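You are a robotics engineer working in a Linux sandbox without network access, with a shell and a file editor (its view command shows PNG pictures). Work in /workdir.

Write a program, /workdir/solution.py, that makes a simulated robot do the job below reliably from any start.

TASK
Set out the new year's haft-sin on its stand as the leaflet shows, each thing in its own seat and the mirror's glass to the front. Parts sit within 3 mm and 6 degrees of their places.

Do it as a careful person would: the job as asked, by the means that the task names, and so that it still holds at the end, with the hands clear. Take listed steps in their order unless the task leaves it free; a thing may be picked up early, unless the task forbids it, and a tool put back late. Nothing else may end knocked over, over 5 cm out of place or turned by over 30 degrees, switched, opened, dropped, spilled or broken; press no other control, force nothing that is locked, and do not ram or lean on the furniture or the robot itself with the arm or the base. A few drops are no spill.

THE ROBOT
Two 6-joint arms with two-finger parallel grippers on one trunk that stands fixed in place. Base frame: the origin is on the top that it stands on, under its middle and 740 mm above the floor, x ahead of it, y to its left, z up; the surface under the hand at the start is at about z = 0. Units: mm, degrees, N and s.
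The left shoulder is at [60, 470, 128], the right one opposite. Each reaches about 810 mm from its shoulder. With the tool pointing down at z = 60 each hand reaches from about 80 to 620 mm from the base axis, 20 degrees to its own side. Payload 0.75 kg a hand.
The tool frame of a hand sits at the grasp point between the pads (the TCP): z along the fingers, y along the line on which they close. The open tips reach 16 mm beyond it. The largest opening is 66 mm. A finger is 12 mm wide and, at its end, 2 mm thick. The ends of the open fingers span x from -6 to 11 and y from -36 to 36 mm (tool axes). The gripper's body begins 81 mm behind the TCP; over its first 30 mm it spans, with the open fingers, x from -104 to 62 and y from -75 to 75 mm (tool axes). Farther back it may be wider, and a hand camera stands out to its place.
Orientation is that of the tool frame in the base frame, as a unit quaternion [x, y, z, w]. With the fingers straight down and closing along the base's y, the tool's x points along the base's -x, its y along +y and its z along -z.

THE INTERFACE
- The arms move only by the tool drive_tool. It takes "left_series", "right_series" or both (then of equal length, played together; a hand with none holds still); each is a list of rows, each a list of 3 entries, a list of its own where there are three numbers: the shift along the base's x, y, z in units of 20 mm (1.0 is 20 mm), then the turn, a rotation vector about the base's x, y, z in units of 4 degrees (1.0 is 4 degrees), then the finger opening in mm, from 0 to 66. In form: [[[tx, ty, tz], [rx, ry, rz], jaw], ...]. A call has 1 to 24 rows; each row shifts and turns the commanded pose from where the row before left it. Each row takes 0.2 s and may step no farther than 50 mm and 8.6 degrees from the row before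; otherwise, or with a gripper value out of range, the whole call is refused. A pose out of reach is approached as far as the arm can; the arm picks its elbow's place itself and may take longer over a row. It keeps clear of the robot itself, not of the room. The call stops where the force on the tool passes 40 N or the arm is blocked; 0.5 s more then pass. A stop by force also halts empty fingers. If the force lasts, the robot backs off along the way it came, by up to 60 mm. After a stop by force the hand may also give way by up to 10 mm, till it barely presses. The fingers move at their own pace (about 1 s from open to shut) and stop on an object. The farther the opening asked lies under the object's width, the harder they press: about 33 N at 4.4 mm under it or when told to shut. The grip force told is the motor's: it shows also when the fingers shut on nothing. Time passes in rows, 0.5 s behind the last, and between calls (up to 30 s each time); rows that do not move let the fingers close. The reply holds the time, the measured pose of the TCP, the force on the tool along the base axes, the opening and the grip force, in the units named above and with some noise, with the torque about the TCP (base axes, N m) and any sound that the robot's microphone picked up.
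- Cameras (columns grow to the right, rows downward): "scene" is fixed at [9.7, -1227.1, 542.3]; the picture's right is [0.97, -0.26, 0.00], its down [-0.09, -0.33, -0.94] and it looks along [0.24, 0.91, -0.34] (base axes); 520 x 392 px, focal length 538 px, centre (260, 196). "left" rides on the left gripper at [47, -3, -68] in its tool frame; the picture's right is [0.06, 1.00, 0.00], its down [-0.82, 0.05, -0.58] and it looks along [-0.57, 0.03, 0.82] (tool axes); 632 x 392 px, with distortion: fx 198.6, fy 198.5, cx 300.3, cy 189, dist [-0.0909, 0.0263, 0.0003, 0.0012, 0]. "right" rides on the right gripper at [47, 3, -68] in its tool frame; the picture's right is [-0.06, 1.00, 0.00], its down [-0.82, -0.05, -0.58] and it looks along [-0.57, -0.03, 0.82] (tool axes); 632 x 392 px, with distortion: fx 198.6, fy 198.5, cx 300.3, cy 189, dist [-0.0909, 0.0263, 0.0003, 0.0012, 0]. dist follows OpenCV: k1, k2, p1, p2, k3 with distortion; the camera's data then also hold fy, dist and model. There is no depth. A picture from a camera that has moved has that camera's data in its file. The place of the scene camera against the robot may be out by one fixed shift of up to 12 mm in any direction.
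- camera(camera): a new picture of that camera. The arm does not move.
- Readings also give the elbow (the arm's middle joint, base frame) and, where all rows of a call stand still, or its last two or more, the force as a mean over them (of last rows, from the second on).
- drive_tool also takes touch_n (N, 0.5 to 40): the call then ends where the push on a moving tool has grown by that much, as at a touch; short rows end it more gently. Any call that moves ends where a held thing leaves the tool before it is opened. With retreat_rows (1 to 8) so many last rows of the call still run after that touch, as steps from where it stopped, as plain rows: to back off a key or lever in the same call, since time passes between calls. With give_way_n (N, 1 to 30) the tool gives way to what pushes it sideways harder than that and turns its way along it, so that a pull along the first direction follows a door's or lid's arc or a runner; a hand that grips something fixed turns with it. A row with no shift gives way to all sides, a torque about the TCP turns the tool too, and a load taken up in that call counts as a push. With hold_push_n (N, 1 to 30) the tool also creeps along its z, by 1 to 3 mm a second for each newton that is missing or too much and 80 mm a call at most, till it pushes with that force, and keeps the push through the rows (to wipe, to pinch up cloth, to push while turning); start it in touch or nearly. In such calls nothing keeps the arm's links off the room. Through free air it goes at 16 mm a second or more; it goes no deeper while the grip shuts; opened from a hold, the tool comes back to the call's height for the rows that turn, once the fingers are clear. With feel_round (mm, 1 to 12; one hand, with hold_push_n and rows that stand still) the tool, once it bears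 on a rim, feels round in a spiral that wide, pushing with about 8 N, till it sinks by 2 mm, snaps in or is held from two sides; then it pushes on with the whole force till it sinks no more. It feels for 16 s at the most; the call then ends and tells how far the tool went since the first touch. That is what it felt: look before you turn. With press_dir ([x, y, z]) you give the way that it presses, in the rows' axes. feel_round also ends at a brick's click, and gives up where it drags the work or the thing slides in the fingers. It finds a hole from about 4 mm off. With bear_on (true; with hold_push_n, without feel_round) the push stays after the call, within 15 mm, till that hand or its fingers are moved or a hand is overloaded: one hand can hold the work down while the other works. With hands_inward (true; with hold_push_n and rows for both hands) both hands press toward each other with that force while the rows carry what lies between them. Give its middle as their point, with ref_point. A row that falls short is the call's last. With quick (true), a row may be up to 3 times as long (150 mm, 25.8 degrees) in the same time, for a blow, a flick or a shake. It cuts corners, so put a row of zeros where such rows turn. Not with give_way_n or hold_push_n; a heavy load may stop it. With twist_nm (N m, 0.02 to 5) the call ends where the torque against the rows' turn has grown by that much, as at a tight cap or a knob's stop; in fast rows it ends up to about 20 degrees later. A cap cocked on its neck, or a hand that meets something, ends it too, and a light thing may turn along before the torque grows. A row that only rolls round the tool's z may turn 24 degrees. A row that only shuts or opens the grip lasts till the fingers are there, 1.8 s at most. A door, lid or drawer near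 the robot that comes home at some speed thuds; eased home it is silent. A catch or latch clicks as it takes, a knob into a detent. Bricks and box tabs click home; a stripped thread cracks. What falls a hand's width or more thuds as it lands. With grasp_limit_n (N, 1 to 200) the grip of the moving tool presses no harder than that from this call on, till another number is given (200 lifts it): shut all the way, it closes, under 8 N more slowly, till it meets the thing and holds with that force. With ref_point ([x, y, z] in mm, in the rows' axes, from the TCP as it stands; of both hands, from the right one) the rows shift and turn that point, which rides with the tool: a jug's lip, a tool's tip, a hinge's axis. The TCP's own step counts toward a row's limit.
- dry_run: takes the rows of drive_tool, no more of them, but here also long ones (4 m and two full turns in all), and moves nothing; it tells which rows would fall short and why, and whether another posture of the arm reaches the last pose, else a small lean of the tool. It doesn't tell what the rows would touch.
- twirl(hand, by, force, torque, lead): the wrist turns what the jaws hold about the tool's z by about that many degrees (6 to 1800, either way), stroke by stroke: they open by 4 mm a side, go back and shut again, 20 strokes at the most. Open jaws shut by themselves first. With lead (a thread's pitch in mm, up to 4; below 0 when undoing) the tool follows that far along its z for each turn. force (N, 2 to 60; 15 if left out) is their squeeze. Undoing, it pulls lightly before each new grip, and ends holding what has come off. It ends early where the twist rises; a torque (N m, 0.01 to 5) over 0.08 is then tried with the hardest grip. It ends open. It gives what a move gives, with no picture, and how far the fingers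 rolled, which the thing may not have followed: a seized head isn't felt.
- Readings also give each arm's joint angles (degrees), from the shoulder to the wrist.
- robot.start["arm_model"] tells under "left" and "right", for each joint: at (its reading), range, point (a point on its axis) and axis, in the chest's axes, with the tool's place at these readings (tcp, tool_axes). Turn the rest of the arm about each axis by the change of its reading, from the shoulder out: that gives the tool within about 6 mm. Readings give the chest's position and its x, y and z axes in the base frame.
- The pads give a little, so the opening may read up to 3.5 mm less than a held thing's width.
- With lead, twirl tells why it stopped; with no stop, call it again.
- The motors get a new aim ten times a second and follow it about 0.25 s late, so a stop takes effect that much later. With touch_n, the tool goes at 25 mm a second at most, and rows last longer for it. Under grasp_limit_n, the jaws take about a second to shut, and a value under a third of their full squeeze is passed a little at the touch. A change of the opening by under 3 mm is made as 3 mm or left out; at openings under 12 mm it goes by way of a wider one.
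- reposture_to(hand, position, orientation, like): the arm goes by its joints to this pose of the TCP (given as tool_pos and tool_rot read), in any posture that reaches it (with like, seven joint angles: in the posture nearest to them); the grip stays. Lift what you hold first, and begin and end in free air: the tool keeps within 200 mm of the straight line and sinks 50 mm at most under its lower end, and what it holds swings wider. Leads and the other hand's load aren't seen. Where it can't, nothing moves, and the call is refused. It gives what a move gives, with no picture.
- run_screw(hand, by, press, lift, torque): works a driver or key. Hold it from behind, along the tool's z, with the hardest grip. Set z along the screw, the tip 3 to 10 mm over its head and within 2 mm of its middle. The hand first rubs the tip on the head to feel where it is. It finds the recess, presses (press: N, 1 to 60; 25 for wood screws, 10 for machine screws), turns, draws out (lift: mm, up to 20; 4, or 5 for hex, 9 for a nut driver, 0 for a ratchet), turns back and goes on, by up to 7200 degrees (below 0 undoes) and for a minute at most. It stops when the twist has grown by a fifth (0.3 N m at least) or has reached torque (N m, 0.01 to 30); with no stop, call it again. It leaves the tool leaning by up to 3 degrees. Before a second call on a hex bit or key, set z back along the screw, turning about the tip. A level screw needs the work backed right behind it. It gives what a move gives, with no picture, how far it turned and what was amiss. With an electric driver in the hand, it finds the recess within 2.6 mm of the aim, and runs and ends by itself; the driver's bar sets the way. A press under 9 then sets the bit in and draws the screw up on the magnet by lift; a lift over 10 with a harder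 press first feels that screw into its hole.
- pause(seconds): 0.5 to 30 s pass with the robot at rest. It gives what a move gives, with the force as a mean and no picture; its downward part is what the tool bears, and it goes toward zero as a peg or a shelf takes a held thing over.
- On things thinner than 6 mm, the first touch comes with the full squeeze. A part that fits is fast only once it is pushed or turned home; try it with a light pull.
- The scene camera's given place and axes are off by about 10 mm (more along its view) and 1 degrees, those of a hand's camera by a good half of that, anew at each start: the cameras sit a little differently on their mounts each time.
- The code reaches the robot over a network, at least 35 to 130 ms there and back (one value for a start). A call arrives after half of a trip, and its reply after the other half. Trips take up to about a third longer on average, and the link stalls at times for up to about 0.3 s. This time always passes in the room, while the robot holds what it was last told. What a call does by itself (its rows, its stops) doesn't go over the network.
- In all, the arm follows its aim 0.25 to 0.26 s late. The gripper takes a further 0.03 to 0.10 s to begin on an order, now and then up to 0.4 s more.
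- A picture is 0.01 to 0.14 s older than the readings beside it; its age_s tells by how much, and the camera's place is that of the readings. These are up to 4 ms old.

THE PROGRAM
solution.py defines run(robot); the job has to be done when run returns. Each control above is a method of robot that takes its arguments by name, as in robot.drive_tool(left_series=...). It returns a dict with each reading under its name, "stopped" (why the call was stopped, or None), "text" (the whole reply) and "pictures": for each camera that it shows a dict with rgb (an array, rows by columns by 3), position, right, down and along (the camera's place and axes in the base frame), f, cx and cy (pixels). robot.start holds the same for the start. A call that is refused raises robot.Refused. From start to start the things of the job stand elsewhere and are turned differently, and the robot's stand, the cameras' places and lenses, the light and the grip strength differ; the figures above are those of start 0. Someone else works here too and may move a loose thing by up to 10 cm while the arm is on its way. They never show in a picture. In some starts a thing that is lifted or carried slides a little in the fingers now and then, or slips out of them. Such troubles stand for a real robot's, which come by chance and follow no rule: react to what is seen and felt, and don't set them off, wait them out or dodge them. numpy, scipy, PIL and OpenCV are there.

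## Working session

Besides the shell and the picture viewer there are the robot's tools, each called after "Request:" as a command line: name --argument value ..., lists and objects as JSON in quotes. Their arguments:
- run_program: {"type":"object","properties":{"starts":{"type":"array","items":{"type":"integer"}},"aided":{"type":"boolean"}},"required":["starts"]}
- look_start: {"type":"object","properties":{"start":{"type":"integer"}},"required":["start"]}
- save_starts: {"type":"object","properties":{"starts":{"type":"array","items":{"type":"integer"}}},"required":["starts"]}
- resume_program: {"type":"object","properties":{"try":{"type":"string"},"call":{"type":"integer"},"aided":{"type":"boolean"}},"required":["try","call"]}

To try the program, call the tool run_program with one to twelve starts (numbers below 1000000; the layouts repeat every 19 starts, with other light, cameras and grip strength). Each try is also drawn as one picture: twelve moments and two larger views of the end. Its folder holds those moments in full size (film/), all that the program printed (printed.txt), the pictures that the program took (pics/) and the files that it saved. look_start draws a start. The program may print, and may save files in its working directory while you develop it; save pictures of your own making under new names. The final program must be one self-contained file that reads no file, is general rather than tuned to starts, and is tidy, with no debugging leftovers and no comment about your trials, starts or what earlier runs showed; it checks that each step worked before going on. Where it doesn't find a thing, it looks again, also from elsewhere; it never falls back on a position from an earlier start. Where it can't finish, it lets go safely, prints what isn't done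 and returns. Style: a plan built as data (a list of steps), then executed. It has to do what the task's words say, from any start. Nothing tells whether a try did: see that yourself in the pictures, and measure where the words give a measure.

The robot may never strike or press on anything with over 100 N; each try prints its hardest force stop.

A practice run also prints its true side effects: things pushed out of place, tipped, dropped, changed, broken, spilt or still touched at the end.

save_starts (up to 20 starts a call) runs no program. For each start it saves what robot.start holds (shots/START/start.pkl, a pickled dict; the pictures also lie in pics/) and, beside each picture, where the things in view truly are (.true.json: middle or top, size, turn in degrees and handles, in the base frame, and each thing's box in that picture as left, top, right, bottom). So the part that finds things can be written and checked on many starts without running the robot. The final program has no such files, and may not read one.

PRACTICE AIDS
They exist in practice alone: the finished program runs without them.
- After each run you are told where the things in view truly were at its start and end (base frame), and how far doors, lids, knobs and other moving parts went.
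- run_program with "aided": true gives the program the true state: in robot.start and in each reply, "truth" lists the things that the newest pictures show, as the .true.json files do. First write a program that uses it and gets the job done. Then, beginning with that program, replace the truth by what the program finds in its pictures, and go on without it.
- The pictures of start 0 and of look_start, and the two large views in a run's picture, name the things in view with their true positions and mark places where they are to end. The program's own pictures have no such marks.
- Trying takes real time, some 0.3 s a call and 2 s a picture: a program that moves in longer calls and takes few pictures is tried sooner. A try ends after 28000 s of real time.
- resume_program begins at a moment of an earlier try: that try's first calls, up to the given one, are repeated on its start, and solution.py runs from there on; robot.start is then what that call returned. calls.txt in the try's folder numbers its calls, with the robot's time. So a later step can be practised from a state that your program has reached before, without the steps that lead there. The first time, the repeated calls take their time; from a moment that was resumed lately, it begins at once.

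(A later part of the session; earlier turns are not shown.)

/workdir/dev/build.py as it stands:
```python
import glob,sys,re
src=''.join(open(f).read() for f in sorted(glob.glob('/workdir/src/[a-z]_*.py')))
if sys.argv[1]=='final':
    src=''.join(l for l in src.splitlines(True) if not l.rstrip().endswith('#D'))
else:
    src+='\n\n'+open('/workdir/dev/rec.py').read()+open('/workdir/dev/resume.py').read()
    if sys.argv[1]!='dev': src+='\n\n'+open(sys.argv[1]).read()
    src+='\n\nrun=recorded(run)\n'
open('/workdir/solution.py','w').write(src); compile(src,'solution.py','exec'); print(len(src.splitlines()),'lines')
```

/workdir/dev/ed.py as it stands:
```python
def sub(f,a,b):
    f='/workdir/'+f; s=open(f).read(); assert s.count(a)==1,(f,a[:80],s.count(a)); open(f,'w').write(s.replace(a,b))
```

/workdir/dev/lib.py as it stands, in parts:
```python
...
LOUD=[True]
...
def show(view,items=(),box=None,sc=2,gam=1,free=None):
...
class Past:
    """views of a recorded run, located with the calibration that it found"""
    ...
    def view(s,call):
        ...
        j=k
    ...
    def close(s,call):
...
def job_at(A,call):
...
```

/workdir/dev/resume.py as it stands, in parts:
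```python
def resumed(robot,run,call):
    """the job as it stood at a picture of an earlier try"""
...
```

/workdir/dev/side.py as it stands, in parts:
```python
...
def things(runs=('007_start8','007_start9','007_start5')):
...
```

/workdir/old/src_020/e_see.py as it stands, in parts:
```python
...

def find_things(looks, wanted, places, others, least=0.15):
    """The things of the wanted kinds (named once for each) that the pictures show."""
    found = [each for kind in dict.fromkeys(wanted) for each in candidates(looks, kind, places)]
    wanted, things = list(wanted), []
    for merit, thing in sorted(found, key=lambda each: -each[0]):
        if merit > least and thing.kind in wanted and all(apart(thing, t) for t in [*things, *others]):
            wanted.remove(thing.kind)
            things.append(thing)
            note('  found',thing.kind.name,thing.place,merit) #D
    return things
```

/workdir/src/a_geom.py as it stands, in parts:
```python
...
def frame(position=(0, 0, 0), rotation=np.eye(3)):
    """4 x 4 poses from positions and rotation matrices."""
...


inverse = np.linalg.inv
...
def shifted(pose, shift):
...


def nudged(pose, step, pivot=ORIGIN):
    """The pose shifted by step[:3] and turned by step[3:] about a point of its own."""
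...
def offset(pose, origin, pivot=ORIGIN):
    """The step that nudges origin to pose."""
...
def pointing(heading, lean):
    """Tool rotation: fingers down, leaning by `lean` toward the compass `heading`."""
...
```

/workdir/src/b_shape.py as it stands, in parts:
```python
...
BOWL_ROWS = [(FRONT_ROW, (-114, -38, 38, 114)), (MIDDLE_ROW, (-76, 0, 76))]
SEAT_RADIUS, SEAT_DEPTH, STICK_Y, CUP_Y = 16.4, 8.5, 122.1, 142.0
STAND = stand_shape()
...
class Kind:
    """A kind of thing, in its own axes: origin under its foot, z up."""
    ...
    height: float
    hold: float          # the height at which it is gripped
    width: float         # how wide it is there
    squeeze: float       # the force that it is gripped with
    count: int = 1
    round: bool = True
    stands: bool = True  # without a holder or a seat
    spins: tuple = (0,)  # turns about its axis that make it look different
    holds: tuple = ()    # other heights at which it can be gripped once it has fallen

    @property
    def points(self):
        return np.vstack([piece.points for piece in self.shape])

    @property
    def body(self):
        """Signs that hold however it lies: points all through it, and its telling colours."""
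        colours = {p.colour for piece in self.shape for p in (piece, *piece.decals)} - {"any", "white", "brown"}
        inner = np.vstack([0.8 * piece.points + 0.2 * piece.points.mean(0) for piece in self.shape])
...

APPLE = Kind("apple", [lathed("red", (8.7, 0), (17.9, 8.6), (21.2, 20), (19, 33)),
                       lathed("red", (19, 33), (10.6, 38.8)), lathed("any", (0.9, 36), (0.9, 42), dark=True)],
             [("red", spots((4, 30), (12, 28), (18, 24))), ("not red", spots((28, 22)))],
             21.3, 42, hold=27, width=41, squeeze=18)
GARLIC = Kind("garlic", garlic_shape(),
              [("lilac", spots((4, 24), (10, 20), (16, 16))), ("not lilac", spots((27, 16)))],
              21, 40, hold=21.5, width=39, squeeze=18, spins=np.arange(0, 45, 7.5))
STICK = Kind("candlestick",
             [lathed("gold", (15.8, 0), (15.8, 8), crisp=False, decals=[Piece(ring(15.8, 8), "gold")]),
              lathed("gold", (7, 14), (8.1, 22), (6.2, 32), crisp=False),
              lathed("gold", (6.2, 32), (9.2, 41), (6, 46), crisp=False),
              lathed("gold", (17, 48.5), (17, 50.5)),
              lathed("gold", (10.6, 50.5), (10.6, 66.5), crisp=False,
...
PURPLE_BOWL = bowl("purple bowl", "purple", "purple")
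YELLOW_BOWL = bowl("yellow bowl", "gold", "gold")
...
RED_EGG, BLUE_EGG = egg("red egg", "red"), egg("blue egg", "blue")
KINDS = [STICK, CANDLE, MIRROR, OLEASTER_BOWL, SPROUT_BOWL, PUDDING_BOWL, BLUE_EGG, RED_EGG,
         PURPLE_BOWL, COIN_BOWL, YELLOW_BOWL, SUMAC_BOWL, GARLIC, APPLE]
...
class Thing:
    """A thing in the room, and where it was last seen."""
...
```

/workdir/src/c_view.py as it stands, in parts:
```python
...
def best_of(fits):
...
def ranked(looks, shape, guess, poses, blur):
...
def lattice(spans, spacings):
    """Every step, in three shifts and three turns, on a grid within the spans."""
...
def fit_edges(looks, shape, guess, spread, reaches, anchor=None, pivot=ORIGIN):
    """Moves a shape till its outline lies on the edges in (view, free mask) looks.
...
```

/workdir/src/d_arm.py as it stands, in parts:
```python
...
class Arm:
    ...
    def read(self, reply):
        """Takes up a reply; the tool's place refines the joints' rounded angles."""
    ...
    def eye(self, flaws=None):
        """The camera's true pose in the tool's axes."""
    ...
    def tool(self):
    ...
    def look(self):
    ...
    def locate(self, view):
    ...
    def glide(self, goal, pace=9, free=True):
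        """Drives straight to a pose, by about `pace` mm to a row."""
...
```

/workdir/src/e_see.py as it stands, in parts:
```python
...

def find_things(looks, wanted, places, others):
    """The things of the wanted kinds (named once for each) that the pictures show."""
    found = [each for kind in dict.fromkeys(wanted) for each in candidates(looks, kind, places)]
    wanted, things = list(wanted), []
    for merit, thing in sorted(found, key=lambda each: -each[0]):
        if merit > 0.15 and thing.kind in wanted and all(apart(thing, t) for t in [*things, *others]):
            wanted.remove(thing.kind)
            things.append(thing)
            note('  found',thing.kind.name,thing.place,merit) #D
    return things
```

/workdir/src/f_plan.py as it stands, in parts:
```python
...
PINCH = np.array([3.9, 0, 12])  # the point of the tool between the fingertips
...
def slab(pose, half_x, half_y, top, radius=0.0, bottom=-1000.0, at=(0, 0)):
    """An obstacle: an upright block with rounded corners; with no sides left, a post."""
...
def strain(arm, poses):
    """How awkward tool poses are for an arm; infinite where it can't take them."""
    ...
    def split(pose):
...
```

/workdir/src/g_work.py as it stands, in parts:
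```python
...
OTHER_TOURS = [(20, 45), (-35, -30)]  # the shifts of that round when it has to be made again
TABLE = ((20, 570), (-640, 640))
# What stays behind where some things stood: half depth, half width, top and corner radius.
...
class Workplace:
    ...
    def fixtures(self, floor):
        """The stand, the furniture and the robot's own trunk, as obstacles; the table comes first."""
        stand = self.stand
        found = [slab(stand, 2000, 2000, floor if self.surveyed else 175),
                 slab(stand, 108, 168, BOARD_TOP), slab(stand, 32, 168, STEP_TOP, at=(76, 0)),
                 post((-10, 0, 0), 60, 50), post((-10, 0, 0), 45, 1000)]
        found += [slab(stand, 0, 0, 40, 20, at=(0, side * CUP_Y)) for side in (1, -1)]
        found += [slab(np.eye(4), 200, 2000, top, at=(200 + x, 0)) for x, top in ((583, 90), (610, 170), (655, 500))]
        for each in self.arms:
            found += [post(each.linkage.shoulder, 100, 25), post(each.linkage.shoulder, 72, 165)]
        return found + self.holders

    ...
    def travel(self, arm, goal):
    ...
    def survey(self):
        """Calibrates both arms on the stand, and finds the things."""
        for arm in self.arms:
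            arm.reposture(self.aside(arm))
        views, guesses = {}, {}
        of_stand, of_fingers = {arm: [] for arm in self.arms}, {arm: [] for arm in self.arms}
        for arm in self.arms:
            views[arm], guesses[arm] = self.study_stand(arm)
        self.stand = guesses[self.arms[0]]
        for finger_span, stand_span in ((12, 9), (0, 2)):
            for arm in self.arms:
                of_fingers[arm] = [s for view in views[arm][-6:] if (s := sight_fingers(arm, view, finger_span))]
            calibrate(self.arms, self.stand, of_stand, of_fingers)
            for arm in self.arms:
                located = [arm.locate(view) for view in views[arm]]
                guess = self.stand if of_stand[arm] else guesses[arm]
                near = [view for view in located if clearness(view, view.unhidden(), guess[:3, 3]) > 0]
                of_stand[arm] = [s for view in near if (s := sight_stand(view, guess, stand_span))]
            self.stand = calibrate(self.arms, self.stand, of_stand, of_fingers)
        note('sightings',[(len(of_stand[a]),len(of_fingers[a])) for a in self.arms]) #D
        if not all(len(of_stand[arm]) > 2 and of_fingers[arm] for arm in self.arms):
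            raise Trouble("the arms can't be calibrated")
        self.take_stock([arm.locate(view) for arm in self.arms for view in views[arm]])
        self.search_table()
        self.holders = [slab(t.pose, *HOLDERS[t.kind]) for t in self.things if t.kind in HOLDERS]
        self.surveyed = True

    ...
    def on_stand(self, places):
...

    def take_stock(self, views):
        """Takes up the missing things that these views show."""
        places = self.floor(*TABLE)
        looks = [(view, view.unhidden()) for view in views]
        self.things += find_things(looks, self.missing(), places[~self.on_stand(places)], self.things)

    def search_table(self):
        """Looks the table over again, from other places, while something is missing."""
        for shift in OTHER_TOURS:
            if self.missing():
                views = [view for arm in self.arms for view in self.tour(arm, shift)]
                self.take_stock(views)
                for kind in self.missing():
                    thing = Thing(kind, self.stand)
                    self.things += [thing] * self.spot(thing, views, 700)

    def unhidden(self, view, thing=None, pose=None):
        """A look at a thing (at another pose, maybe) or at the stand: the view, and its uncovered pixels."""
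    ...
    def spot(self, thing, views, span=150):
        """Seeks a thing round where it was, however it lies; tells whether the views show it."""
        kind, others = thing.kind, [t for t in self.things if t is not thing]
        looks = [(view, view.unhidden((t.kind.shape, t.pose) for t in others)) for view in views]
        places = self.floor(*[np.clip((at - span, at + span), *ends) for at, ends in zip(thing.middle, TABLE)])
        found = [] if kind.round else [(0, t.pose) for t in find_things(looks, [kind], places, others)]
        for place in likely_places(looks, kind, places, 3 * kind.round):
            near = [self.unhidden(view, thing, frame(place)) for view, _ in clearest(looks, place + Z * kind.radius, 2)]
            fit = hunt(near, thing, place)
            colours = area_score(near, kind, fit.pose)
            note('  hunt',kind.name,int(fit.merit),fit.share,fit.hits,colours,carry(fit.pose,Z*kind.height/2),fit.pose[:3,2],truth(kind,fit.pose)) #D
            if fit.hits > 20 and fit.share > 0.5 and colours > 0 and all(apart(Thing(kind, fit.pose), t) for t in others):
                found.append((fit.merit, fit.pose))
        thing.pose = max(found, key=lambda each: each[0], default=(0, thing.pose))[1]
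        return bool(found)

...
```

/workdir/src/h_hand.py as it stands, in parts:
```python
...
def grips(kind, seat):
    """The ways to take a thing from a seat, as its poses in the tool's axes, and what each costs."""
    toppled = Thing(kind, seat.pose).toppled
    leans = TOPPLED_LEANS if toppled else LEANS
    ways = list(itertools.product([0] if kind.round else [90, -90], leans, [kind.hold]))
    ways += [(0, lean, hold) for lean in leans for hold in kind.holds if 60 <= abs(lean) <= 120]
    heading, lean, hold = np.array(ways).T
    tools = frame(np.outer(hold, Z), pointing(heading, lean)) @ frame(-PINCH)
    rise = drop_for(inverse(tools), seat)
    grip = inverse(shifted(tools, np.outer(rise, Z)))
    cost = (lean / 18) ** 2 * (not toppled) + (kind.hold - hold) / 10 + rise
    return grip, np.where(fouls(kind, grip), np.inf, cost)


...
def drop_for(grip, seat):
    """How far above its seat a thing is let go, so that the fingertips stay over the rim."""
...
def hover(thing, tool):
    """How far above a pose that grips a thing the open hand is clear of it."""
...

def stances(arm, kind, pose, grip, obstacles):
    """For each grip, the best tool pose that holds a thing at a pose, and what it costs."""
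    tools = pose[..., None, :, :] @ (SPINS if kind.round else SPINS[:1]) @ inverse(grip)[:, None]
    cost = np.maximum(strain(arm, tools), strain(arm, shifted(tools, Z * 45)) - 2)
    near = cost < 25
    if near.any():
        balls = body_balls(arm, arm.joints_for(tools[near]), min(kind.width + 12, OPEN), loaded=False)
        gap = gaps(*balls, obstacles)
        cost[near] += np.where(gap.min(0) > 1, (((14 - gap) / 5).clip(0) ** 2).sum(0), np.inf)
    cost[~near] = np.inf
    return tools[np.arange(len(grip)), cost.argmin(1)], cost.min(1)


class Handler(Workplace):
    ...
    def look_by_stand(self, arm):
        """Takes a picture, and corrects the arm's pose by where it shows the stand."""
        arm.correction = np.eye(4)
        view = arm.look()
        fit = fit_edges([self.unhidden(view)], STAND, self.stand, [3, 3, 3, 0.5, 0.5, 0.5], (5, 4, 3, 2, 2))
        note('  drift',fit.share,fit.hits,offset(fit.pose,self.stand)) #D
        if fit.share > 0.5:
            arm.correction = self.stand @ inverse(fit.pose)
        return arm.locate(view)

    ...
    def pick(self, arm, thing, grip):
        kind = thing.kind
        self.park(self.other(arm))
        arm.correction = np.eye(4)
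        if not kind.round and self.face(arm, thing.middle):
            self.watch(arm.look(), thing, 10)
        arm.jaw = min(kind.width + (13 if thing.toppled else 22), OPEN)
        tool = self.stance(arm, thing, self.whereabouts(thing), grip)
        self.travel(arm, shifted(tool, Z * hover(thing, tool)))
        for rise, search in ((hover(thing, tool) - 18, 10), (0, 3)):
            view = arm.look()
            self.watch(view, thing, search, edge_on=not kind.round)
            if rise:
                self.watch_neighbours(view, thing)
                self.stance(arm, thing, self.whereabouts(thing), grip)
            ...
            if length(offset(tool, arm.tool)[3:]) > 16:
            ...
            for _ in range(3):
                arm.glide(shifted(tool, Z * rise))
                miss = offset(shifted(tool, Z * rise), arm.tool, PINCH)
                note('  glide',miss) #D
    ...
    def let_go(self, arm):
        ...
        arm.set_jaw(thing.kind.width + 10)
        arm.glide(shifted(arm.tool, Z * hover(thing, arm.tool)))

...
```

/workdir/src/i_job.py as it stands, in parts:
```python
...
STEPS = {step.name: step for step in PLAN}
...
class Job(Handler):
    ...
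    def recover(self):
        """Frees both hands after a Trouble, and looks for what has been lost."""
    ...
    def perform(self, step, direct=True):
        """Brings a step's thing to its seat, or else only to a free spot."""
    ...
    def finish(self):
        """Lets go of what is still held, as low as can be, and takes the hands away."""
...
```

```bash
cd /workdir/dev; (python fake_top.py . 0 50 > /tmp/t0a.txt 2>&1 & python fake_top.py . 50 100 > /tmp/t0b.txt 2>&1; wait); cat /tmp/t0a.txt /tmp/t0b.txt | grep -c ^ok; grep -h FAIL /tmp/t0a.txt /tmp/t0b.txt
python - <<'E'
from ed import sub
# (a)
sub('src/h_hand.py','''def stances(arm, kind, pose, grip, obstacles):''','''def backed(tool, rise):
    """Tool poses raised by some height, but square to the line on which the fingers close."""
    closing = tool[..., :3, 1]
    way = Z - closing[..., 2:] * closing
    return shifted(tool, way * rise / way[..., 2:].clip(0.5))


def stances(arm, kind, pose, grip, obstacles):''')
sub('src/h_hand.py','''    cost = np.maximum(strain(arm, tools), strain(arm, shifted(tools, Z * 45)) - 2)
''','''    roll = abs(tools[..., 2, 1])
    cost = np.maximum(strain(arm, tools), strain(arm, backed(tools, 45)) - 2)
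    cost += np.where(roll < 0.7, (roll / 0.3) ** 2, np.inf)
''')
sub('src/h_hand.py','self.travel(arm, shifted(tool, Z * hover(thing, tool)))','self.travel(arm, backed(tool, hover(thing, tool)))')
sub('src/h_hand.py','''                arm.glide(shifted(tool, Z * rise))
                miss = offset(shifted(tool, Z * rise), arm.tool, PINCH)''','''                arm.glide(backed(tool, rise))
                miss = offset(backed(tool, rise), arm.tool, PINCH)''')
sub('src/h_hand.py','arm.glide(shifted(arm.tool, Z * hover(thing, arm.tool)))','arm.glide(backed(arm.tool, hover(thing, arm.tool)))')
# (b)
sub('src/b_shape.py','''SEAT_RADIUS, SEAT_DEPTH''','''TRAY_MIDDLE, TRAY_HALVES, TRAY_RIM = 44.0, (172.0, 377.0), 24.0
SEAT_RADIUS, SEAT_DEPTH''')
sub('src/g_work.py','''        found += [slab(np.eye(4), 200, 2000''','''        for side, (half_x, half_y) in itertools.product((1, -1), [TRAY_HALVES]):
            found += [slab(stand, 0, half_y, TRAY_RIM, 3, at=(TRAY_MIDDLE + side * half_x, 0)),
                      slab(stand, half_x, 0, TRAY_RIM, 3, at=(TRAY_MIDDLE, side * half_y))]
        found += [slab(np.eye(4), 200, 2000''')
E
python - <<'E'
from ed import sub
sub('src/b_shape.py','TRAY_MIDDLE, TRAY_HALVES, TRAY_RIM = 44.0, (172.0, 377.0), 24.0','TRAY_MIDDLE, TRAY_HALF_X, TRAY_HALF_Y, TRAY_RIM = 44.0, 172.0, 377.0, 24.0')
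sub('src/g_work.py','''        found += [slab(stand, 0, 0, 40, 20, at=(0, side * CUP_Y)) for side in (1, -1)]
        for side, (half_x, half_y) in itertools.product((1, -1), [TRAY_HALVES]):
            found += [slab(stand, 0, half_y, TRAY_RIM, 3, at=(TRAY_MIDDLE + side * half_x, 0)),
                      slab(stand, half_x, 0, TRAY_RIM, 3, at=(TRAY_MIDDLE, side * half_y))]
''','''        for side in (1, -1):
            found += [slab(stand, 0, 0, 40, 20, at=(0, side * CUP_Y)),
                      slab(stand, 0, TRAY_HALF_Y, TRAY_RIM, 3, at=(TRAY_MIDDLE + side * TRAY_HALF_X, 0)),
                      slab(stand, TRAY_HALF_X, 0, TRAY_RIM, 3, at=(TRAY_MIDDLE, side * TRAY_HALF_Y))]
''')
sub('src/g_work.py','"""The stand, the furniture and','"""The stand, its tray, the furniture and')
E
(python fake.py XXX 0 1 2 3 4 5 6 7 8 9 > /tmp/f1a.txt 2>&1 &  python fake.py XXX 10 11 12 13 14 15 16 17 18 > /tmp/f1b.txt 2>&1; wait); python - <<'E'
a=open('/tmp/f0a.txt').read().splitlines()+open('/tmp/f0b.txt').read().splitlines(); b=open('/tmp/f1a.txt').read().splitlines()+open('/tmp/f1b.txt').read().splitlines()
for x,y in zip(a,b):
    X=x.split('|')[1].split('  '); Y=y.split('|')[1].split('  ')
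    print(y.split('|')[0],[(p,q) for p,q in zip(X,Y) if p!=q])
E
```

```text
100
0 y0 10.0 miss 1 undone 1 14s cpu, 687 s sim  [('purple :r0/0>', 'purple :r1/0>'), ('coin bo:l1/10>', 'coin bo:l1/5>')]
1 y0 110.0 miss 1 undone 2 9s cpu, 634 s sim  []
2 y0 10.0 miss 0 undone 0 10s cpu, 643 s sim  [('right c:l8/0>r1/10>', 'right c:l8/0>r1/15>'), ('sprout :l2/20>', 'sprout :l3/20>'), ('coin bo:l2/15>', 'coin bo:l2/20>')]
3 y0 10.0 miss 0 undone 0 19s cpu, 659 s sim  []
4 y0 60.0 miss 0 undone 0 10s cpu, 685 s sim  [('coin bo:l2/20>', 'coin bo:l6/20>')]
5 y0 110.0 miss 0 undone 0 7s cpu, 600 s sim  []
6 y0 60.0 miss 1 undone 1 7s cpu, 649 s sim  []
7 y0 10.0 miss 0 undone 0 15s cpu, 607 s sim  []
8 y0 10.0 miss 1 undone 2 9s cpu, 669 s sim  [('purple :r0/0>', 'purple :r1/0>')]
9 y0 -40.0 miss 0 undone 0 10s cpu, 689 s sim  [(' sprout :r11/20>', ' sprout :r12/20>'), ('right c:l8/15>r0/0>', 'right c:l8/20>r0/0>'), ('purple :r0/10>', 'purple :r2/20>'), ('yellow :l0/5>', 'yellow :l1/5>')]
10 y0 110.0 miss 0 undone 0 7s cpu, 589 s sim  []
11 y0 10.0 miss 0 undone 0 13s cpu, 641 s sim  [(' blue eg:l10/20>', ' blue eg:l10/15>'), ('right c:l7/0>r0/5>', 'right c:l8/0>r1/10>'), ('apple:l0/0>', 'apple:l1/0>')]
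12 y0 10.0 miss 0 undone 0 16s cpu, 659 s sim  [('coin bo:l3/20>', 'coin bo:l3/25>')]
13 y0 10.0 miss 0 undone 0 10s cpu, 676 s sim  [('right c:l8/10>r0/5>', 'right c:l8/10>r1/10>'), ('blue eg:l9/0>r2/5>', 'blue eg:l9/0>r2/10>')]
14 y0 10.0 miss 0 undone 0 16s cpu, 659 s sim  [(' apple:l8/15>', ' apple:l8/20>'), ('blue eg:l9/10>r2/5>', 'blue eg:l9/0>r2/10>')]
15 y0 10.0 miss 0 undone 0 16s cpu, 649 s sim  [('apple:l2/5>', 'apple:l3/20>')]
16 y0 10.0 miss 2 undone 2 14s cpu, 603 s sim  [('coin bo:l1/5>', 'coin bo:l2/5>')]
17 y0 10.0 miss 0 undone 0 9s cpu, 625 s sim  []
18 y0 10.0 miss 0 undone 0 8s cpu, 606 s sim  []
```

```bash
cd /workdir/dev; python - <<'E'
from ed import sub
# weak finds
sub('src/e_see.py','def find_things(looks, wanted, places, others):','def find_things(looks, wanted, places, others, least=0.15):')
sub('src/e_see.py','if merit > 0.15 and thing.kind','if merit > least and thing.kind')
sub('src/g_work.py','''    def take_stock(self, views):
        """Takes up the missing things that these views show."""''','''    def take_stock(self, views, least):
        """Takes up the missing things that these views show with at least some merit."""''')
sub('src/g_work.py','places[~self.on_stand(places)], self.things)','places[~self.on_stand(places)], self.things, least)')
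sub('src/g_work.py','for view in views[arm]])\n        self.search_table()','for view in views[arm]], 0.15)\n        self.search_table()')
sub('src/g_work.py','self.take_stock(views)\n','self.take_stock(views, 0.3)\n')
sub('src/g_work.py','TABLE = ((20, 570), (-640, 640))','TABLE = ((20, 570), (-610, 610))')
# (d)
sub('src/g_work.py','''        kind, others = thing.kind, [t for t in self.things if t is not thing]
''','''        kind, others = thing.kind, [t for t in self.things if t is not thing and t.kind not in thing.kind.goes_in]
''')
sub('src/b_shape.py','''    holds: tuple = ()    # other heights at which it can be gripped once it has fallen
''','''    holds: tuple = ()    # other heights at which it can be gripped once it has fallen
    goes_in: tuple = ()  # the kinds of things that it may come to lie in
''')
s=open('/workdir/src/b_shape.py').read()
a=s.index('APPLE = Kind('); b=s.index('STICK = Kind(')
fruit=s[a:b]; s=s[:a]+s[b:]
fruit=fruit.replace('hold=27, width=41, squeeze=18)','hold=27, width=41, squeeze=18, goes_in=(PURPLE_BOWL, YELLOW_BOWL))')
fruit=fruit.replace('squeeze=18, spins=np.arange(0, 45, 7.5))','squeeze=18, goes_in=(PURPLE_BOWL, YELLOW_BOWL),\n              spins=np.arange(0, 45, 7.5))')
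s=s.replace('KINDS = [STICK',fruit+'KINDS = [STICK')
open('/workdir/src/b_shape.py','w').write(s)
sub('src/h_hand.py','''    ways = list(itertools.product([0] if kind.round else [90, -90], leans, [kind.hold]))
    ways += [(0, lean, hold) for lean in leans for hold in kind.holds if 60 <= abs(lean) <= 120]
    heading, lean, hold = np.array(ways).T
    tools = frame(np.outer(hold, Z), pointing(heading, lean)) @ frame(-PINCH)
    rise = drop_for(inverse(tools), seat)
    grip = inverse(shifted(tools, np.outer(rise, Z)))
    cost = (lean / 18) ** 2 * (not toppled) + (kind.hold - hold) / 10 + rise
''','''    shorts = [0, 4, 8] if toppled and kind.goes_in else [0]  # by how much the fingers stop short, over a rim
    ways = list(itertools.product([0] if kind.round else [90, -90], leans, [kind.hold], shorts))
    ways += [(0, lean, hold, 0) for lean in leans for hold in kind.holds if 60 <= abs(lean) <= 120]
    heading, lean, hold, short = np.array(ways).T
    tools = frame(np.outer(hold, Z), pointing(heading, lean)) @ frame(-PINCH - np.outer(short, Z))
    rise = drop_for(inverse(tools), seat)
    grip = inverse(shifted(tools, np.outer(rise, Z)))
    cost = (lean / 18) ** 2 * (not toppled) + (kind.hold - hold) / 10 + rise + 2 * short
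''')
# (c)
sub('src/h_hand.py','''        view = arm.look()
        fit = fit_edges([self.unhidden(view)], STAND, self.stand, [3, 3, 3, 0.5, 0.5, 0.5], (5, 4, 3, 2, 2))
''','''        view, spread = arm.look(), [3, 3, 3, 0.5, 0.5, 0.5]
        looks = [self.unhidden(view)]
        fit = fit_edges(looks, STAND, self.stand, spread, (5, 4, 3, 2, 2))
        if fit.share < 0.75:
            moved = ranked(looks, STAND, self.stand, nudged(self.stand, lattice([9, 9, 0, 0, 0, 3], 1.5)), 1.4)[0]
            fit = best_of([fit, fit_edges(looks, STAND, moved, spread, (3, 3, 2, 2))])
''')
E
cat > t_drift.py <<'E'
from lib import *
import time
A=Past('040_start1024'); LOUD[0]=True
old={int(l.split('/')[0]):l for l in A.txt.splitlines() if ' drift ' in l}
for call in sorted(old):
    if call<500 or call not in A.states: continue
    J=job_at(A,call); v=A.view(call); arm=v.arm; arm.look=lambda: arm.locate(v)
    print(old[call][:90]); t=time.time(); J.look_by_stand(arm); print('      %.2fs'%(time.time()-t))
E
python t_drift.py | head -90
```

```text
570/1075   drift 0.55 235 [-1.37  0.18 -0.97 -0.54 -0.41 -0.15]
  drift 0.88 394 [-3.68  1.    1.3  -0.13  0.02  0.31]
      0.08s
572/1077   drift 0.54 226 [-3.06  0.65  0.82 -0.17  0.04  0.38]
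  drift 0.91 378 [-3.69  0.69  1.37 -0.12  0.06  0.38]
      0.07s
580/1085   drift 0.45 197 [-0.02  0.23 -1.37 -0.62 -0.72 -0.29]
  drift 0.88 370 [-3.53  1.2   1.37 -0.13  0.03  0.34]
      0.08s
585/1098   drift 0.42 153 [ 0.83 -1.91 -1.76 -0.49 -0.63 -0.34]
  drift 0.90 329 [-3.72  1.04  1.39 -0.12  0.08  0.35]
      0.07s
589/1102   drift 0.57 261 [-2.7   0.32 -0.04 -0.34 -0.12  0.09]
  drift 0.91 419 [-3.79  0.84  1.23 -0.11  0.14  0.32]
      0.08s
601/1124   drift 0.95 349 [-3.16  0.86  0.94 -0.06  0.25  0.57]
  drift 0.95 348 [-3.63  0.82  0.79  0.05  0.21  0.51]
      0.03s
605/1129   drift 0.58 213 [-0.69  0.98 -0.2  -0.36 -0.06  0.36]
  drift 0.82 308 [-5.    0.28  1.    0.18  0.13  0.29]
      0.07s
608/1132   drift 0.83 312 [-3.34  0.54  0.64 -0.07  0.05  0.42]
  drift 0.82 312 [-4.9   0.43  0.79  0.24  0.11  0.25]
      0.07s
616/1143   drift 0.54 172 [ 0.25  0.76 -0.31 -0.25 -0.2   0.3 ]
  drift 0.76 263 [-4.61  0.42  0.15  0.18 -0.35  0.22]
      0.07s
620/1148   drift 0.87 292 [-3.01  0.86  0.21  0.06  0.35  0.58]
  drift 0.85 287 [-3.4   0.81  0.35  0.02  0.29  0.45]
      0.03s
633/1174   drift 0.93 397 [-2.71  0.57  0.34 -0.13  0.1   0.42]
  drift 0.93 398 [-3.22  0.24  0.46 -0.13  0.19  0.39]
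      0.03s
637/1178   drift 0.76 331 [-0.74  0.42 -0.5   0.16 -0.08  0.38]
  drift 0.76 332 [-1.31  0.27 -0.71  0.17  0.    0.46]
      0.03s
640/1181   drift 0.93 403 [-2.27  0.68  0.95 -0.16  0.25  0.34]
  drift 0.75 328 [-1.58  0.17 -0.57  0.1   0.02  0.45]
      0.03s
644/1186   drift 0.76 330 [-0.95  0.72 -0.14  0.17  0.    0.41]
  drift 0.76 330 [-1.51  0.1  -0.27  0.15  0.1   0.4 ]
      0.02s
648/1191   drift 0.88 367 [-2.79  0.47  0.5  -0.11 -0.09  0.39]
  drift 0.89 374 [-3.3  -0.02  0.42 -0.1  -0.03  0.39]
      0.02s
660/1220   drift 0.91 446 [-3.63  0.36  0.82 -0.07  0.08  0.29]
  drift 0.91 449 [-3.62  0.49  1.15 -0.1   0.01  0.31]
      0.08s
663/1223   drift 0.49 181 [ 1.18  0.91 -2.48 -0.84 -0.83 -0.59]
  drift 0.84 304 [-3.71 -1.07  1.2   0.01  0.07  0.38]
      0.07s
667/1227   drift 0.60 225 [-0.93  2.38 -0.76 -0.72 -0.5  -0.45]
  drift 0.85 326 [-3.5   1.18  1.06 -0.16  0.02  0.34]
      0.07s
672/1233   drift 0.48 166 [ 0.26 -0.66 -1.73 -0.56 -0.6  -0.34]
  drift 0.84 289 [-3.82 -0.97  1.16 -0.02  0.07  0.4 ]
      0.07s
674/1235   drift 0.51 196 [ 0.04  1.35 -1.8  -0.74 -0.72 -0.56]
  drift 0.83 330 [-3.77  0.71  1.11 -0.12  0.06  0.35]
      0.07s
679/1240   drift 0.48 177 [ 0.68 -0.23 -2.11 -0.69 -0.78 -0.52]
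  drift 0.83 306 [-3.44 -1.14  1.01  0.01  0.    0.33]
      0.06s
683/1244   drift 0.51 190 [ 0.28 -0.47 -1.72 -0.63 -0.62 -0.3 ]
  drift 0.86 316 [-3.64 -1.88  0.86  0.05  0.06  0.37]
      0.07s
686/1247   drift 0.57 200 [-0.99  2.45 -0.71 -0.73 -0.55 -0.52]
  drift 0.83 298 [-3.65 -1.89  0.84 -0.01 -0.03  0.38]
      0.06s
688/1249   drift 0.48 184 [ 0.01  0.25 -1.85 -0.67 -0.72 -0.39]
  drift 0.85 328 [-3.5  -0.22  1.1  -0.07  0.    0.38]
      0.07s
691/1252   drift 0.61 229 [-1.34  2.17 -0.49 -0.68 -0.34 -0.38]
  drift 0.84 316 [-3.69  1.12  1.27 -0.17  0.02  0.31]
      0.07s
696/1257   drift 0.58 214 [-1.06  2.33 -0.67 -0.66 -0.47 -0.43]
  drift 0.81 296 [-3.68 -1.14  0.9  -0.02  0.02  0.36]
      0.07s
699/1260   drift 0.33 114 [-0.44  0.87 -0.55 -0.6   0.12 -0.7 ]
  drift 0.83 283 [-3.66 -1.16  0.79 -0.03  0.04  0.39]
      0.06s
703/1265   drift 0.91 431 [-3.49  0.38  0.91 -0.1   0.31  0.43]
  drift 0.91 440 [-3.44  0.71  1.17 -0.08  0.23  0.36]
      0.07s
705/1268   drift 0.92 411 [-3.46  0.37  1.29  0.06  0.33  0.45]
  drift 0.91 416 [-3.54  0.57  1.48  0.05  0.31  0.44]
      0.02s
707/1271   drift 0.90 265 [-3.22  0.49  0.55 -0.16  0.29  0.32]
  drift 0.89 260 [-2.97  0.58  0.45 -0.08  0.17  0.28]
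      0.02sException ignored on flushing sys.stdout:
BrokenPipeError: [Errno 32] Broken pipe
```

```bash
cd /workdir/dev; python - <<'E'
from ed import sub
sub('src/h_hand.py','''        view, spread = arm.look(), [3, 3, 3, 0.5, 0.5, 0.5]
        looks = [self.unhidden(view)]
        fit = fit_edges(looks, STAND, self.stand, spread, (5, 4, 3, 2, 2))
        if fit.share < 0.75:
            moved = ranked(looks, STAND, self.stand, nudged(self.stand, lattice([9, 9, 0, 0, 0, 3], 1.5)), 1.4)[0]
            fit = best_of([fit, fit_edges(looks, STAND, moved, spread, (3, 3, 2, 2))])
''','''        view = arm.look()
        looks = [self.unhidden(view)]
        moved = ranked(looks, STAND, self.stand, nudged(self.stand, lattice([9, 9, 0, 0, 0, 3], 1.5)), 1.4)[0]
        fit = best_of(fit_edges(looks, STAND, guess, [3, 3, 3, 0.5, 0.5, 0.5], reaches)
                      for guess, reaches in ((self.stand, (5, 4, 3, 2, 2)), (moved, (3, 3, 2, 2))))
''')
E
cat resume.py; awk -F/ '$1>=660 && $1<=730' ../runs/040_start1019/dbg.txt | cut -c1-200 | grep -v 'line\|route\|glide' | head -80; sed -n 690,700p ../runs/040_start1019/calls.txt | cut -c1-150
```

```text
def resumed(robot,run,call):
    """the job as it stood at a picture of an earlier try"""
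    f=open(f'/workdir/runs/{run}/state.pkl','rb')
    while True:
        k,S=pickle.load(f)
        if k==call: break
    f=open(f'/workdir/runs/{run}/log.pkl','rb'); start=pickle.load(f); L=[pickle.load(f) for _ in range(call)]
    J=Job.__new__(Job); J.arms=[]; Rec.job=J
    J.stand=S['stand']; J.surveyed=True; J.holders=S['holders']; J.lost=[]; J.vanished=[]; J.shunned=[]
    J.things=[Thing(next(k for k in KINDS if k.name==n),p) for n,p in S['things']]; J.done={k:J.things[i] for k,i in S['done'].items()}
    for t,h in zip(J.things,S['homes']): t.home=h
    for side,d in zip(('left','right'),S['arms']):
        a=Arm.__new__(Arm); a.robot,a.side=robot,side; m=start['arm_model'][side]
        a.linkage=Linkage(np.add(start['chest position'],m['point'][1]),np.sign(m['axis'][0][2])); a.sag=np.zeros(6); a.jaw=OPEN; a.clamped=0; a.load=None; first=True
        for n,kw,o in L:
            if n=='pause' and first: a.read(o); q0=a.joints
            if n=='camera' and kw['camera']==side and first: a.mount=inverse(a.linkage.forward(q0))@camera_pose(o['pictures'][side]); first=False
            if n=='reposture_to' and kw['hand']==side: a.command=frame(kw['position'],Rotation.from_quat(kw['orientation']).as_matrix())
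            if n=='drive_tool' and side+'_series' in kw:
                for t,r,a.jaw in kw[side+'_series']: a.command=nudged(a.command,np.r_[np.array(t)*20,np.array(r)*4])
                if o['stopped']: a.read(o); a.command=a.linkage.forward(a.joints)
        a.__dict__.update(d); a.load=None if d['load'] is None else J.things[d['load']]; J.arms.append(a)
    return J
660/1224   drift 0.94 273 [-1.33  0.37  0.4  -0.08 -0.11 -0.05]
660/1224   check 0.78 178 129/142 [-0.16  2.7   0.4  -0.3   0.03 -0.36] [-0.39  3.05  1.5  -0.13  0.62  0.18] T 262,51,27 t0
660/1224 TROUBLE the apple doesn't sit right
660/1224 choose apple left 0.01 direct True lean 0.00 [265.82  51.25  26.67] [0. 0. 1.]
660/1224   stance [0.] [62.94 26.19 84.04  2.74 70.06  2.77]
662/1228   watch apple 0.89 85 0.89 [-0.17 -0.03  0.95  0.27 -0.01  0.29] [265.49  53.93  28.02] T 262,51,27 t0
662/1228   stance [0.] [62.96 26.11 83.97  2.74 70.21  3.07]
664/1230   watch apple 0.79 84 0.88 [ 0.19  0.19  0.04  0.04  0.02 -0.53] [265.68  54.13  28.06] T 262,51,27 t0
666/1234   shut 40.30 17.30
668/1237   load 0.87 93 66/67 [-0.49  0.2   0.44  0.   -0.26  0.01] [ 3.79  0.2  10.67] T 262,53,63 t0
668/1237   stance [0.] [63.13 26.92 82.93  2.67 70.82  3.13]
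670/1239   drift 0.93 444 [-0.49 -0.03  0.84  0.02  0.18 -0.04]
670/1239   load 0.82 88 62/62 [-0.04  0.13  0.13 -0.07  0.05 -0.02] [ 3.75  0.33 10.8 ] T 261,48,71 t0
670/1239   base 0.81 114 [-0.72  0.9  -0.06 -0.02 -0.02 -0.05]
670/1239   aim [ 3.47 -5.88] up 43.18 tilt 0.25 drop 1.13
675/1245   drift 0.89 329 [-0.48 -0.22  0.85 -0.05  0.07 -0.02]
675/1245   load 0.91 97 61/61 [-0.01 -0.1  -0.02  0.04 -0.18  0.  ] [ 3.74  0.23 10.78] T 263,47,37 t1
675/1245   base 0.92 156 [-0.8   0.96 -0.02  0.02  0.   -0.05]
675/1245   aim [-0.67 -0.23] up 9.95 tilt 0.96 drop 1.16
680/1250   drift 0.90 325 [-0.3  -0.29  0.8  -0.08  0.08 -0.  ]
680/1250   load 0.88 95 59/60 [ 0.08  0.04 -0.12 -0.02  0.11  0.  ] [ 3.82  0.27 10.67] T 262,47,37 t1
680/1250   base 0.89 151 [-0.76  1.04 -0.04  0.01  0.   -0.16]
680/1250   aim [0.59 0.1 ] up 10.49 tilt 0.84 drop 1.26
682/1252   drift 0.89 306 [-0.35  0.59  0.76 -0.08 -0.02 -0.07]
682/1252   load 0.83 90 53/53 [ 0.12  0.11 -0.2   0.09  0.12  0.01] [ 3.95  0.38 10.47] T 260,48,27 t1
682/1252   base 0.90 143 [-0.76  0.21  0.09  0.05  0.02  0.  ]
682/1252   down -0.56 seen [-0.96 -0.2  -0.31] tilt 0.89
686/1258   drift 0.93 445 [-0.26 -0.29  0.72 -0.01  0.24  0.02]
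686/1258   check 0.75 73 45/51 [-1.92  1.27  0.17  0.2   0.1  -0.02] [-2.25  1.74  2.89  0.66 -0.81 -0.11] T 260,49,27 t0
688/1260   drift 0.88 383 [-0.14 -0.11  0.58 -0.06  0.24  0.01]
688/1260   check 0.77 134 83/93 [-1.99  1.22  0.34  0.33 -0.05 -0.07] [-2.32  1.73  3.12  0.92 -1.1  -0.16] T 260,49,27 t0
690/1264   drift 0.94 276 [-1.46  0.43  0.51 -0.07 -0.04 -0.02]
690/1264   check 0.86 195 127/130 [-2.14  1.29  1.54  0.3  -0.01  0.34] [-2.38  1.58  2.13  0.98 -0.2   0.53] T 260,49,27 t0
690/1264 TROUBLE the apple doesn't sit right
690/1264 choose apple left 0.01 direct True lean 0.00 [265.82  51.25  26.67] [0. 0. 1.]
690/1264   stance [0.] [63.24 26.19 83.81  2.74 70.3   3.04]
692/1268   watch apple 0.91 88 0.87 [-0.18  0.19  1.36 -0.25  0.02 -0.04] [263.49  52.72  29.58] T 260,49,27 t0
692/1268   stance [0.] [63.25 26.05 83.76  2.74 70.48  3.01]
694/1270   watch apple 0.89 96 0.88 [ 0.3  -0.   -0.48  0.02  0.02 -0.26] [263.78  52.72  29.09] T 260,49,27 t0
696/1274   shut 40.10 16.90
697/1276 TROUBLE left arm: the apple has slipped out
704/1287   hunt apple 104 0.61 94 103.48 [258.26  65.17  67.14] [-0.    0.01  1.  ] T 261,50,14 t36
706/1295   hunt apple 32 0.48 34 25.01 [256.88  64.61  70.04] [ 0.01 -0.    1.  ] T 261,50,14 t36
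711/1313   hunt apple 32 0.48 34 25.01 [256.88  64.61  70.04] [ 0.01 -0.    1.  ] T 261,50,14 t36
713/1322   hunt apple 32 0.48 34 25.01 [256.88  64.61  70.04] [ 0.01 -0.    1.  ] T 261,50,14 t36
716/1334   hunt apple 25 0.51 40 14.26 [243.34  69.63  80.29] [ 0.   -0.01  1.  ] T 261,50,14 t36
721/1352   drift 0.96 482 [-0.4  -0.01  0.98  0.03  0.17  0.01]
721/1352   check 0.35 33 18/42 [ 0.56  1.4  -0.2  -0.01  0.08  0.03] [-2.18  4.07  0.39  3.87 -4.4  -0.04] T 261,50,14 t36
723/1356   drift 0.94 276 [-1.12  0.54  0.38 -0.03 -0.11 -0.02]
723/1356   check 0.34 50 30/56 [ 0.14  1.05 -0.08  0.01  0.01 -0.21] [-2.28  4.11  2.07 -5.38 -6.78  0.07] T 261,50,14 t36
690 1263.9 s camera
691 1267.8 s drive_tool
692 1267.9 s camera
693 1269.6 s drive_tool
694 1269.8 s camera
695 1271.9 s drive_tool
696 1273.7 s drive_tool
697 1276.2 s drive_tool
698 1277.6 s drive_tool
699 1280.0 s drive_tool
700 1281.0 s reposture_to
```

```bash
cd /workdir; awk -F/ '$1>=697 && $1<=704' runs/040_start1019/dbg.txt | cut -c1-150; sed -n 700,704p runs/040_start1019/calls.txt; cat dev/rec.py | head -70; cat > dev/x_bowl.py <<'E'
def run(robot):
    J=resumed(robot,'040_start1019',704)
    J.things.append(Thing(APPLE,frame((263.8,52.7,29)),frame((263.8,52.7,29)))); J.lost.append(J.things[-1]); J.recover()
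    J.perform(STEPS['apple'])
    J.finish()
E
python dev/build.py dev/x_bowl.py
```

```text
697/1276 TROUBLE left arm: the apple has slipped out
700/1281   route left 31.35 [47.35 51.22] [260.  51. 146.] [260.  51. 146.] [262.  61. 151.] [262.  61. 151.]
702/1283   route left 36.27 [56.09 62.54] [257.  61. 156.] [257.  61. 156.] [175. 117. 163.] [175. 117. 163.]
704/1287   hunt apple 104 0.61 94 103.48 [258.26  65.17  67.14] [-0.    0.01  1.  ] T 261,50,14 t36
704/1287   route left 46.54 [63.66 62.54] [172. 116. 165.] [172. 116. 165.] [273. 161. 163.] [273. 161. 163.]
700 1281.0 s reposture_to
701 1283.0 s drive_tool
702 1283.1 s camera
703 1286.6 s drive_tool
704 1286.8 s camera
import pickle,traceback,time
np.set_printoptions(precision=2,suppress=True,linewidth=200)
class Rec:
    now=0; calls=0; truth=None
    def __init__(s,r):
        s._r=r; s.start=r.start; s.Refused=r.Refused; s.f=open('log.pkl','wb'); pickle.dump(r.start,s.f); Rec.truth=r.start.get('truth')
    def __getattr__(s,name):
        def call(**kw):
            o=getattr(s._r,name)(**kw); Rec.now=o.get('t',Rec.now); Rec.calls+=1; Rec.last=o
            if 'truth' in o: Rec.truth=o['truth']
            e=dict(o); e['pictures']={k:{a:b for a,b in p.items() if a!='rgb'} for k,p in o.get('pictures',{}).items()}
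            pickle.dump((name,kw,e),s.f); s.f.flush(); return o
        return call
def note(*a):
    with open('dbg.txt','a') as f: print('%d/%.0f'%(Rec.calls,Rec.now),*[('%.2f'%x if isinstance(x,(float,np.floating)) else x) for x in a],file=f)
def recorded(run):
    def wrapped(robot):
        try: run(Rec(robot))
        except Exception: note(traceback.format_exc()); raise
        note('end cpu',time.process_time())
    return wrapped
def truth(kind,pose):
    T=Rec.truth
    if isinstance(T,dict): T=T.get('things')
    if not T: return ''
    key={'red egg':'red wooden','blue egg':'blue wooden','candle':'red candle'}.get(kind.name,kind.name)
    c=[t for t in T if key in t['name'] and 'holder' not in t['name']]
    if not c: return 'T-'
    t=min(c,key=lambda t:length(np.array(t['centre'][:2])-pose[:2,3]))
    return 'T %g,%g,%g t%g'%(*t['centre'][:2],t['foot_top_z'][0],t['tilt'])
def dump(arm):
    J=Rec.job
    with open('state.pkl','ab') as f: pickle.dump((Rec.calls,dict(stand=J.stand,holders=J.holders,homes=[t.home for t in J.things],things=[(t.kind.name,t.pose) for t in J.things],done={k:J.things.index(t) for k,t in getattr(J,'done',{}).items() if t in J.things},arms=[dict(joints=a.joints,opening=a.opening,flaws=a.flaws,correction=a.correction,adrift=a.adrift,sag=a.sag,grip=a.grip,first_grip=a.first_grip,load=J.things.index(a.load) if a.load else None) for a in J.arms])),f)
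2172 lines
```

Request:
resume_program --try "040_start1019" --call 704 --aided true

```text
start 1019: the program ran to its end; ended at 1392 s after 49 calls; force stops 0; side effects: none; picture: runs/041_start1019/film.png
truly, at the start (base frame, mm): white sumac bowl middle [265.0, -215.0, 27.0], turned -90.0 degrees; small yellow bowl middle [280.0, 465.0, 17.0], turned -8.0 degrees; blue coin bowl middle [531.0, 238.0, 25.0], turned 133.0 degrees; small purple bowl middle [295.0, -437.0, 17.0], turned 146.0 degrees; pink pudding bowl middle [417.0, -450.0, 17.0], turned 152.0 degrees; teal sprout bowl middle [140.0, 129.0, 31.0], turned -32.0 degrees; green oleaster bowl middle [114.0, -33.0, 21.0], turned 75.0 degrees; small red apple middle [309.0, 268.0, 26.0], turned 173.0 degrees; garlic bulb middle [449.0, -231.0, 26.0], turned 178.0 degrees; red wooden egg middle [470.0, 325.0, 33.0], turned -90.0 degrees; blue wooden egg middle [373.0, 270.0, 30.0], turned 50.0 degrees; arched mirror middle [505.0, -275.0, 81.0], turned -90.0 degrees; brass candlestick middle [392.0, 365.0, 40.0], turned -93.0 degrees; red candle middle [510.0, -65.0, 49.0], turned -90.0 degrees; brass candlestick middle [507.0, 3.0, 40.0], turned 18.0 degrees; red candle middle [510.0, -135.0, 49.0], turned -90.0 degrees
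truly, at the end (base frame, mm): white sumac bowl middle [263.0, 125.0, 36.0], turned -134.0 degrees; small yellow bowl middle [262.0, 49.0, 32.0], turned -64.0 degrees; blue coin bowl middle [262.0, -27.0, 34.0], turned 114.0 degrees; small purple bowl middle [261.0, -104.0, 32.0], turned 155.0 degrees; pink pudding bowl middle [332.0, 86.0, 32.0], turned 177.0 degrees; teal sprout bowl middle [332.0, 11.0, 46.0], turned -57.0 degrees; green oleaster bowl middle [333.0, -66.0, 36.0], turned -103.0 degrees; small red apple middle [262.0, 47.0, 46.0], turned -126.0 degrees; garlic bulb middle [261.0, -103.0, 47.0], turned -156.0 degrees; red wooden egg middle [336.0, 152.0, 53.0], turned -137.0 degrees; blue wooden egg middle [336.0, -132.0, 53.0], turned -18.0 degrees; arched mirror middle [412.0, 10.0, 102.0], turned -90.0 degrees; brass candlestick middle [413.0, -111.0, 67.0], turned 177.0 degrees; red candle middle [413.0, 132.0, 127.0], turned -64.0 degrees; brass candlestick middle [413.0, 132.0, 67.0], turned 31.0 degrees; red candle middle [413.0, -111.0, 127.0], turned -81.0 degrees
apple: the apple isn't where it was
```

```bash
cd /workdir; cut -c1-190 runs/041_start1019/dbg.txt | grep -v ' line \| route\|glide'; ls runs/041_start1019/pics | tail -30
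```

```text
4/1294   hunt apple 156 0.79 112 153.11 [263.91  54.1   49.59] [-0.27  0.55  0.79] T 261,50,14 t36
4/1294   hunt apple 7 1.00 7 2.09 [261.76  56.08  52.87] [ 0. -0.  1.] T 261,50,14 t36
4/1294   hunt apple 41 0.49 29 44.93 [268.93  52.16  47.09] [-0. -0.  1.] T 261,50,14 t36
4/1294 STEP apple True
4/1294 choose apple left 14.19 direct False lean 30.00 [114.  24.   0.] [0. 0. 1.]
4/1294   stance [6.04] [63.77 20.15 94.17  1.2  57.85 -1.82]
6/1311   hunt apple 129 0.68 65 164.03 [264.12  54.18  46.73] [-0.  0.  1.] T 261,50,14 t36
6/1311   watch apple 0.66 64 0.92 [-0.03  0.16  0.34  0.03  0.09 -0.05] [264.08  54.34  26.07] T 261,50,14 t36
6/1311   hunt apple 138 0.84 77 164.00 [263.7   54.43  50.06] [-0.26  0.52  0.82] T 261,50,14 t36
6/1311   hunt apple 0 0.22 2 -0.80 [256.45  45.99  44.58] [-0.95  0.    0.31] T 261,50,14 t36
6/1311 TROUBLE the apple isn't where it was
6/1311 choose apple left 13.89 direct False lean 30.00 [114.  24.   0.] [0. 0. 1.]
6/1311   stance [5.74] [62.56 21.77 91.22  4.2  61.96  0.36]
8/1320   hunt apple 134 0.87 83 148.24 [263.9   54.24  50.04] [-0.27  0.55  0.79] T 261,50,14 t36
8/1320   watch apple 0.85 81 147.87 [-0.   -0.02 -0.02  0.01  0.24 -0.  ] [269.43  42.71  33.35] T 261,50,14 t36
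8/1320   stance [6.18] [62.45 20.5  93.46  4.52 58.88 -1.01]
10/1325   watch apple 0.79 80 190.38 [-0.43  0.22  0.42 -0.78 -0.57 -0.08] [269.19  42.63  34.04] T 261,50,14 t36
12/1329   shut 40.10 17.00
14/1331   load 0.74 52 42/49 [-0.66  0.22  0.13  0.04 -0.03  0.03] [ 2.94  0.22 11.44] T 264,52,52 t38
14/1331   stance [0.99] [74.37 43.07 65.67 19.66 96.54 32.81]
17/1339   load 0.96 67 63/64 [-0.63  0.35  1.22 -0.05 -0.01 -0.01] [ 2.31  0.56 12.66] T 109,23,20 t2
17/1339   aim [ 1.8  -7.51] up 22.38 tilt 0.48 drop 0.00
19/1341   load 0.97 68 64/66 [ 0.01  0.02 -0.02  0.01 -0.01  0.  ] [ 2.32  0.59 12.64] T 110,21,7 t3
19/1341   aim [ 0.29 -1.04] up 9.38 tilt 1.07 drop 0.00
22/1345   load 0.97 69 65/68 [-0.02  0.04  0.07 -0.   -0.04  0.  ] [ 2.3   0.62 12.71] T 110,22,-1 t3
22/1345   down 1.66 seen [ 0.06 -0.01  1.59] tilt 0.36
25/1350 choose apple left 0.13 direct True lean 0.00 [265.82  51.25  26.67] [0. 0. 1.]
25/1350   stance [0.13] [ 82.66  25.39  91.01   2.74  63.89 -38.42]
28/1357   watch apple 0.86 83 0.93 [-0.94 -0.41  1.5   0.    0.02 -0.56] [113.05  23.6    1.5 ] T 109,21,0 t0
28/1357   stance [0.13] [ 82.79  25.31  90.83   2.74  64.15 -38.85]
30/1359   watch apple 0.82 89 0.92 [-0.03 -0.17  0.23  0.03 -0.03  0.06] [113.04  23.44   1.73] T 109,21,0 t0
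32/1363   shut 39.60 17.40
34/1365   load 0.93 99 74/74 [-0.22 -0.5   0.25 -0.02 -0.27 -0.01] [ 4.55 -0.5  11.65] T 108,21,38 t0
34/1365   stance [0.] [62.97 26.92 82.92  2.82 70.63  3.14]
37/1372   drift 0.93 452 [-0.37  0.    0.91 -0.01  0.18  0.05]
37/1372   load 0.69 74 54/56 [ 0.2   0.24 -0.49 -0.05  0.14  0.03] [ 4.75 -0.26 11.15] T 261,48,71 t0
37/1372   base 0.84 114 [-0.4   0.81 -0.06 -0.03 -0.02  0.03]
37/1372   aim [ 3.68 -6.81] up 44.56 tilt 0.35 drop 0.75
40/1376   drift 0.90 331 [-0.28  0.17  0.76 -0.05  0.06  0.03]
40/1376   load 0.82 87 55/56 [-0.06 -0.21  0.1   0.08 -0.2  -0.  ] [ 4.7  -0.47 11.25] T 262,46,36 t1
40/1376   base 0.93 165 [-0.48  0.75  0.01  0.02  0.01 -0.06]
40/1376   aim [-0.22  0.59] up 9.83 tilt 0.95 drop 0.67
43/1380   drift 0.88 307 [-0.29  0.61  1.03 -0.12  0.08 -0.04]
43/1380   load 0.84 89 56/55 [ 0.03  0.07 -0.01 -0.04  0.04 -0.02] [ 4.73 -0.4  11.24] T 262,48,27 t0
43/1380   base 0.90 150 [-0.5  -0.05 -0.01  0.04  0.02 -0.06]
43/1380   down 0.47 seen [-0.03  0.46  0.25] tilt 0.35
47/1386   drift 0.93 449 [-0.07 -0.3   0.89 -0.07  0.05 -0.04]
47/1386   check 0.91 87 56/57 [-0.53 -0.02  0.43  0.24  0.15 -0.19] [-0.74  0.39  1.32  1.52  0.27  0.03] T 262,47,27 t0
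49/1392 end cpu 26.29
766_left.json
766_left.png
768_left.json
768_left.png
770_left.json
770_left.png
772_left.json
772_left.png
776_left.json
776_left.png
780_left.json
780_left.png
782_left.json
782_left.png
785_left.json
785_left.png
791_left.json
791_left.png
793_left.json
793_left.png
797_left.json
797_left.png
800_left.json
800_left.png
803_left.json
803_left.png
806_left.json
806_left.png
810_left.json
810_left.png
```

```bash
cd /workdir/dev; (python fake_top.py . 0 50 > /tmp/t1a.txt 2>&1 & python fake_top.py . 50 100 > /tmp/t1b.txt 2>&1; wait); cat /tmp/t1a.txt /tmp/t1b.txt | grep -c ^ok; grep -h 'FAIL\|Error' /tmp/t1a.txt /tmp/t1b.txt; cd ..; python dev/build.py dev
```

```text
100
2165 lines
```

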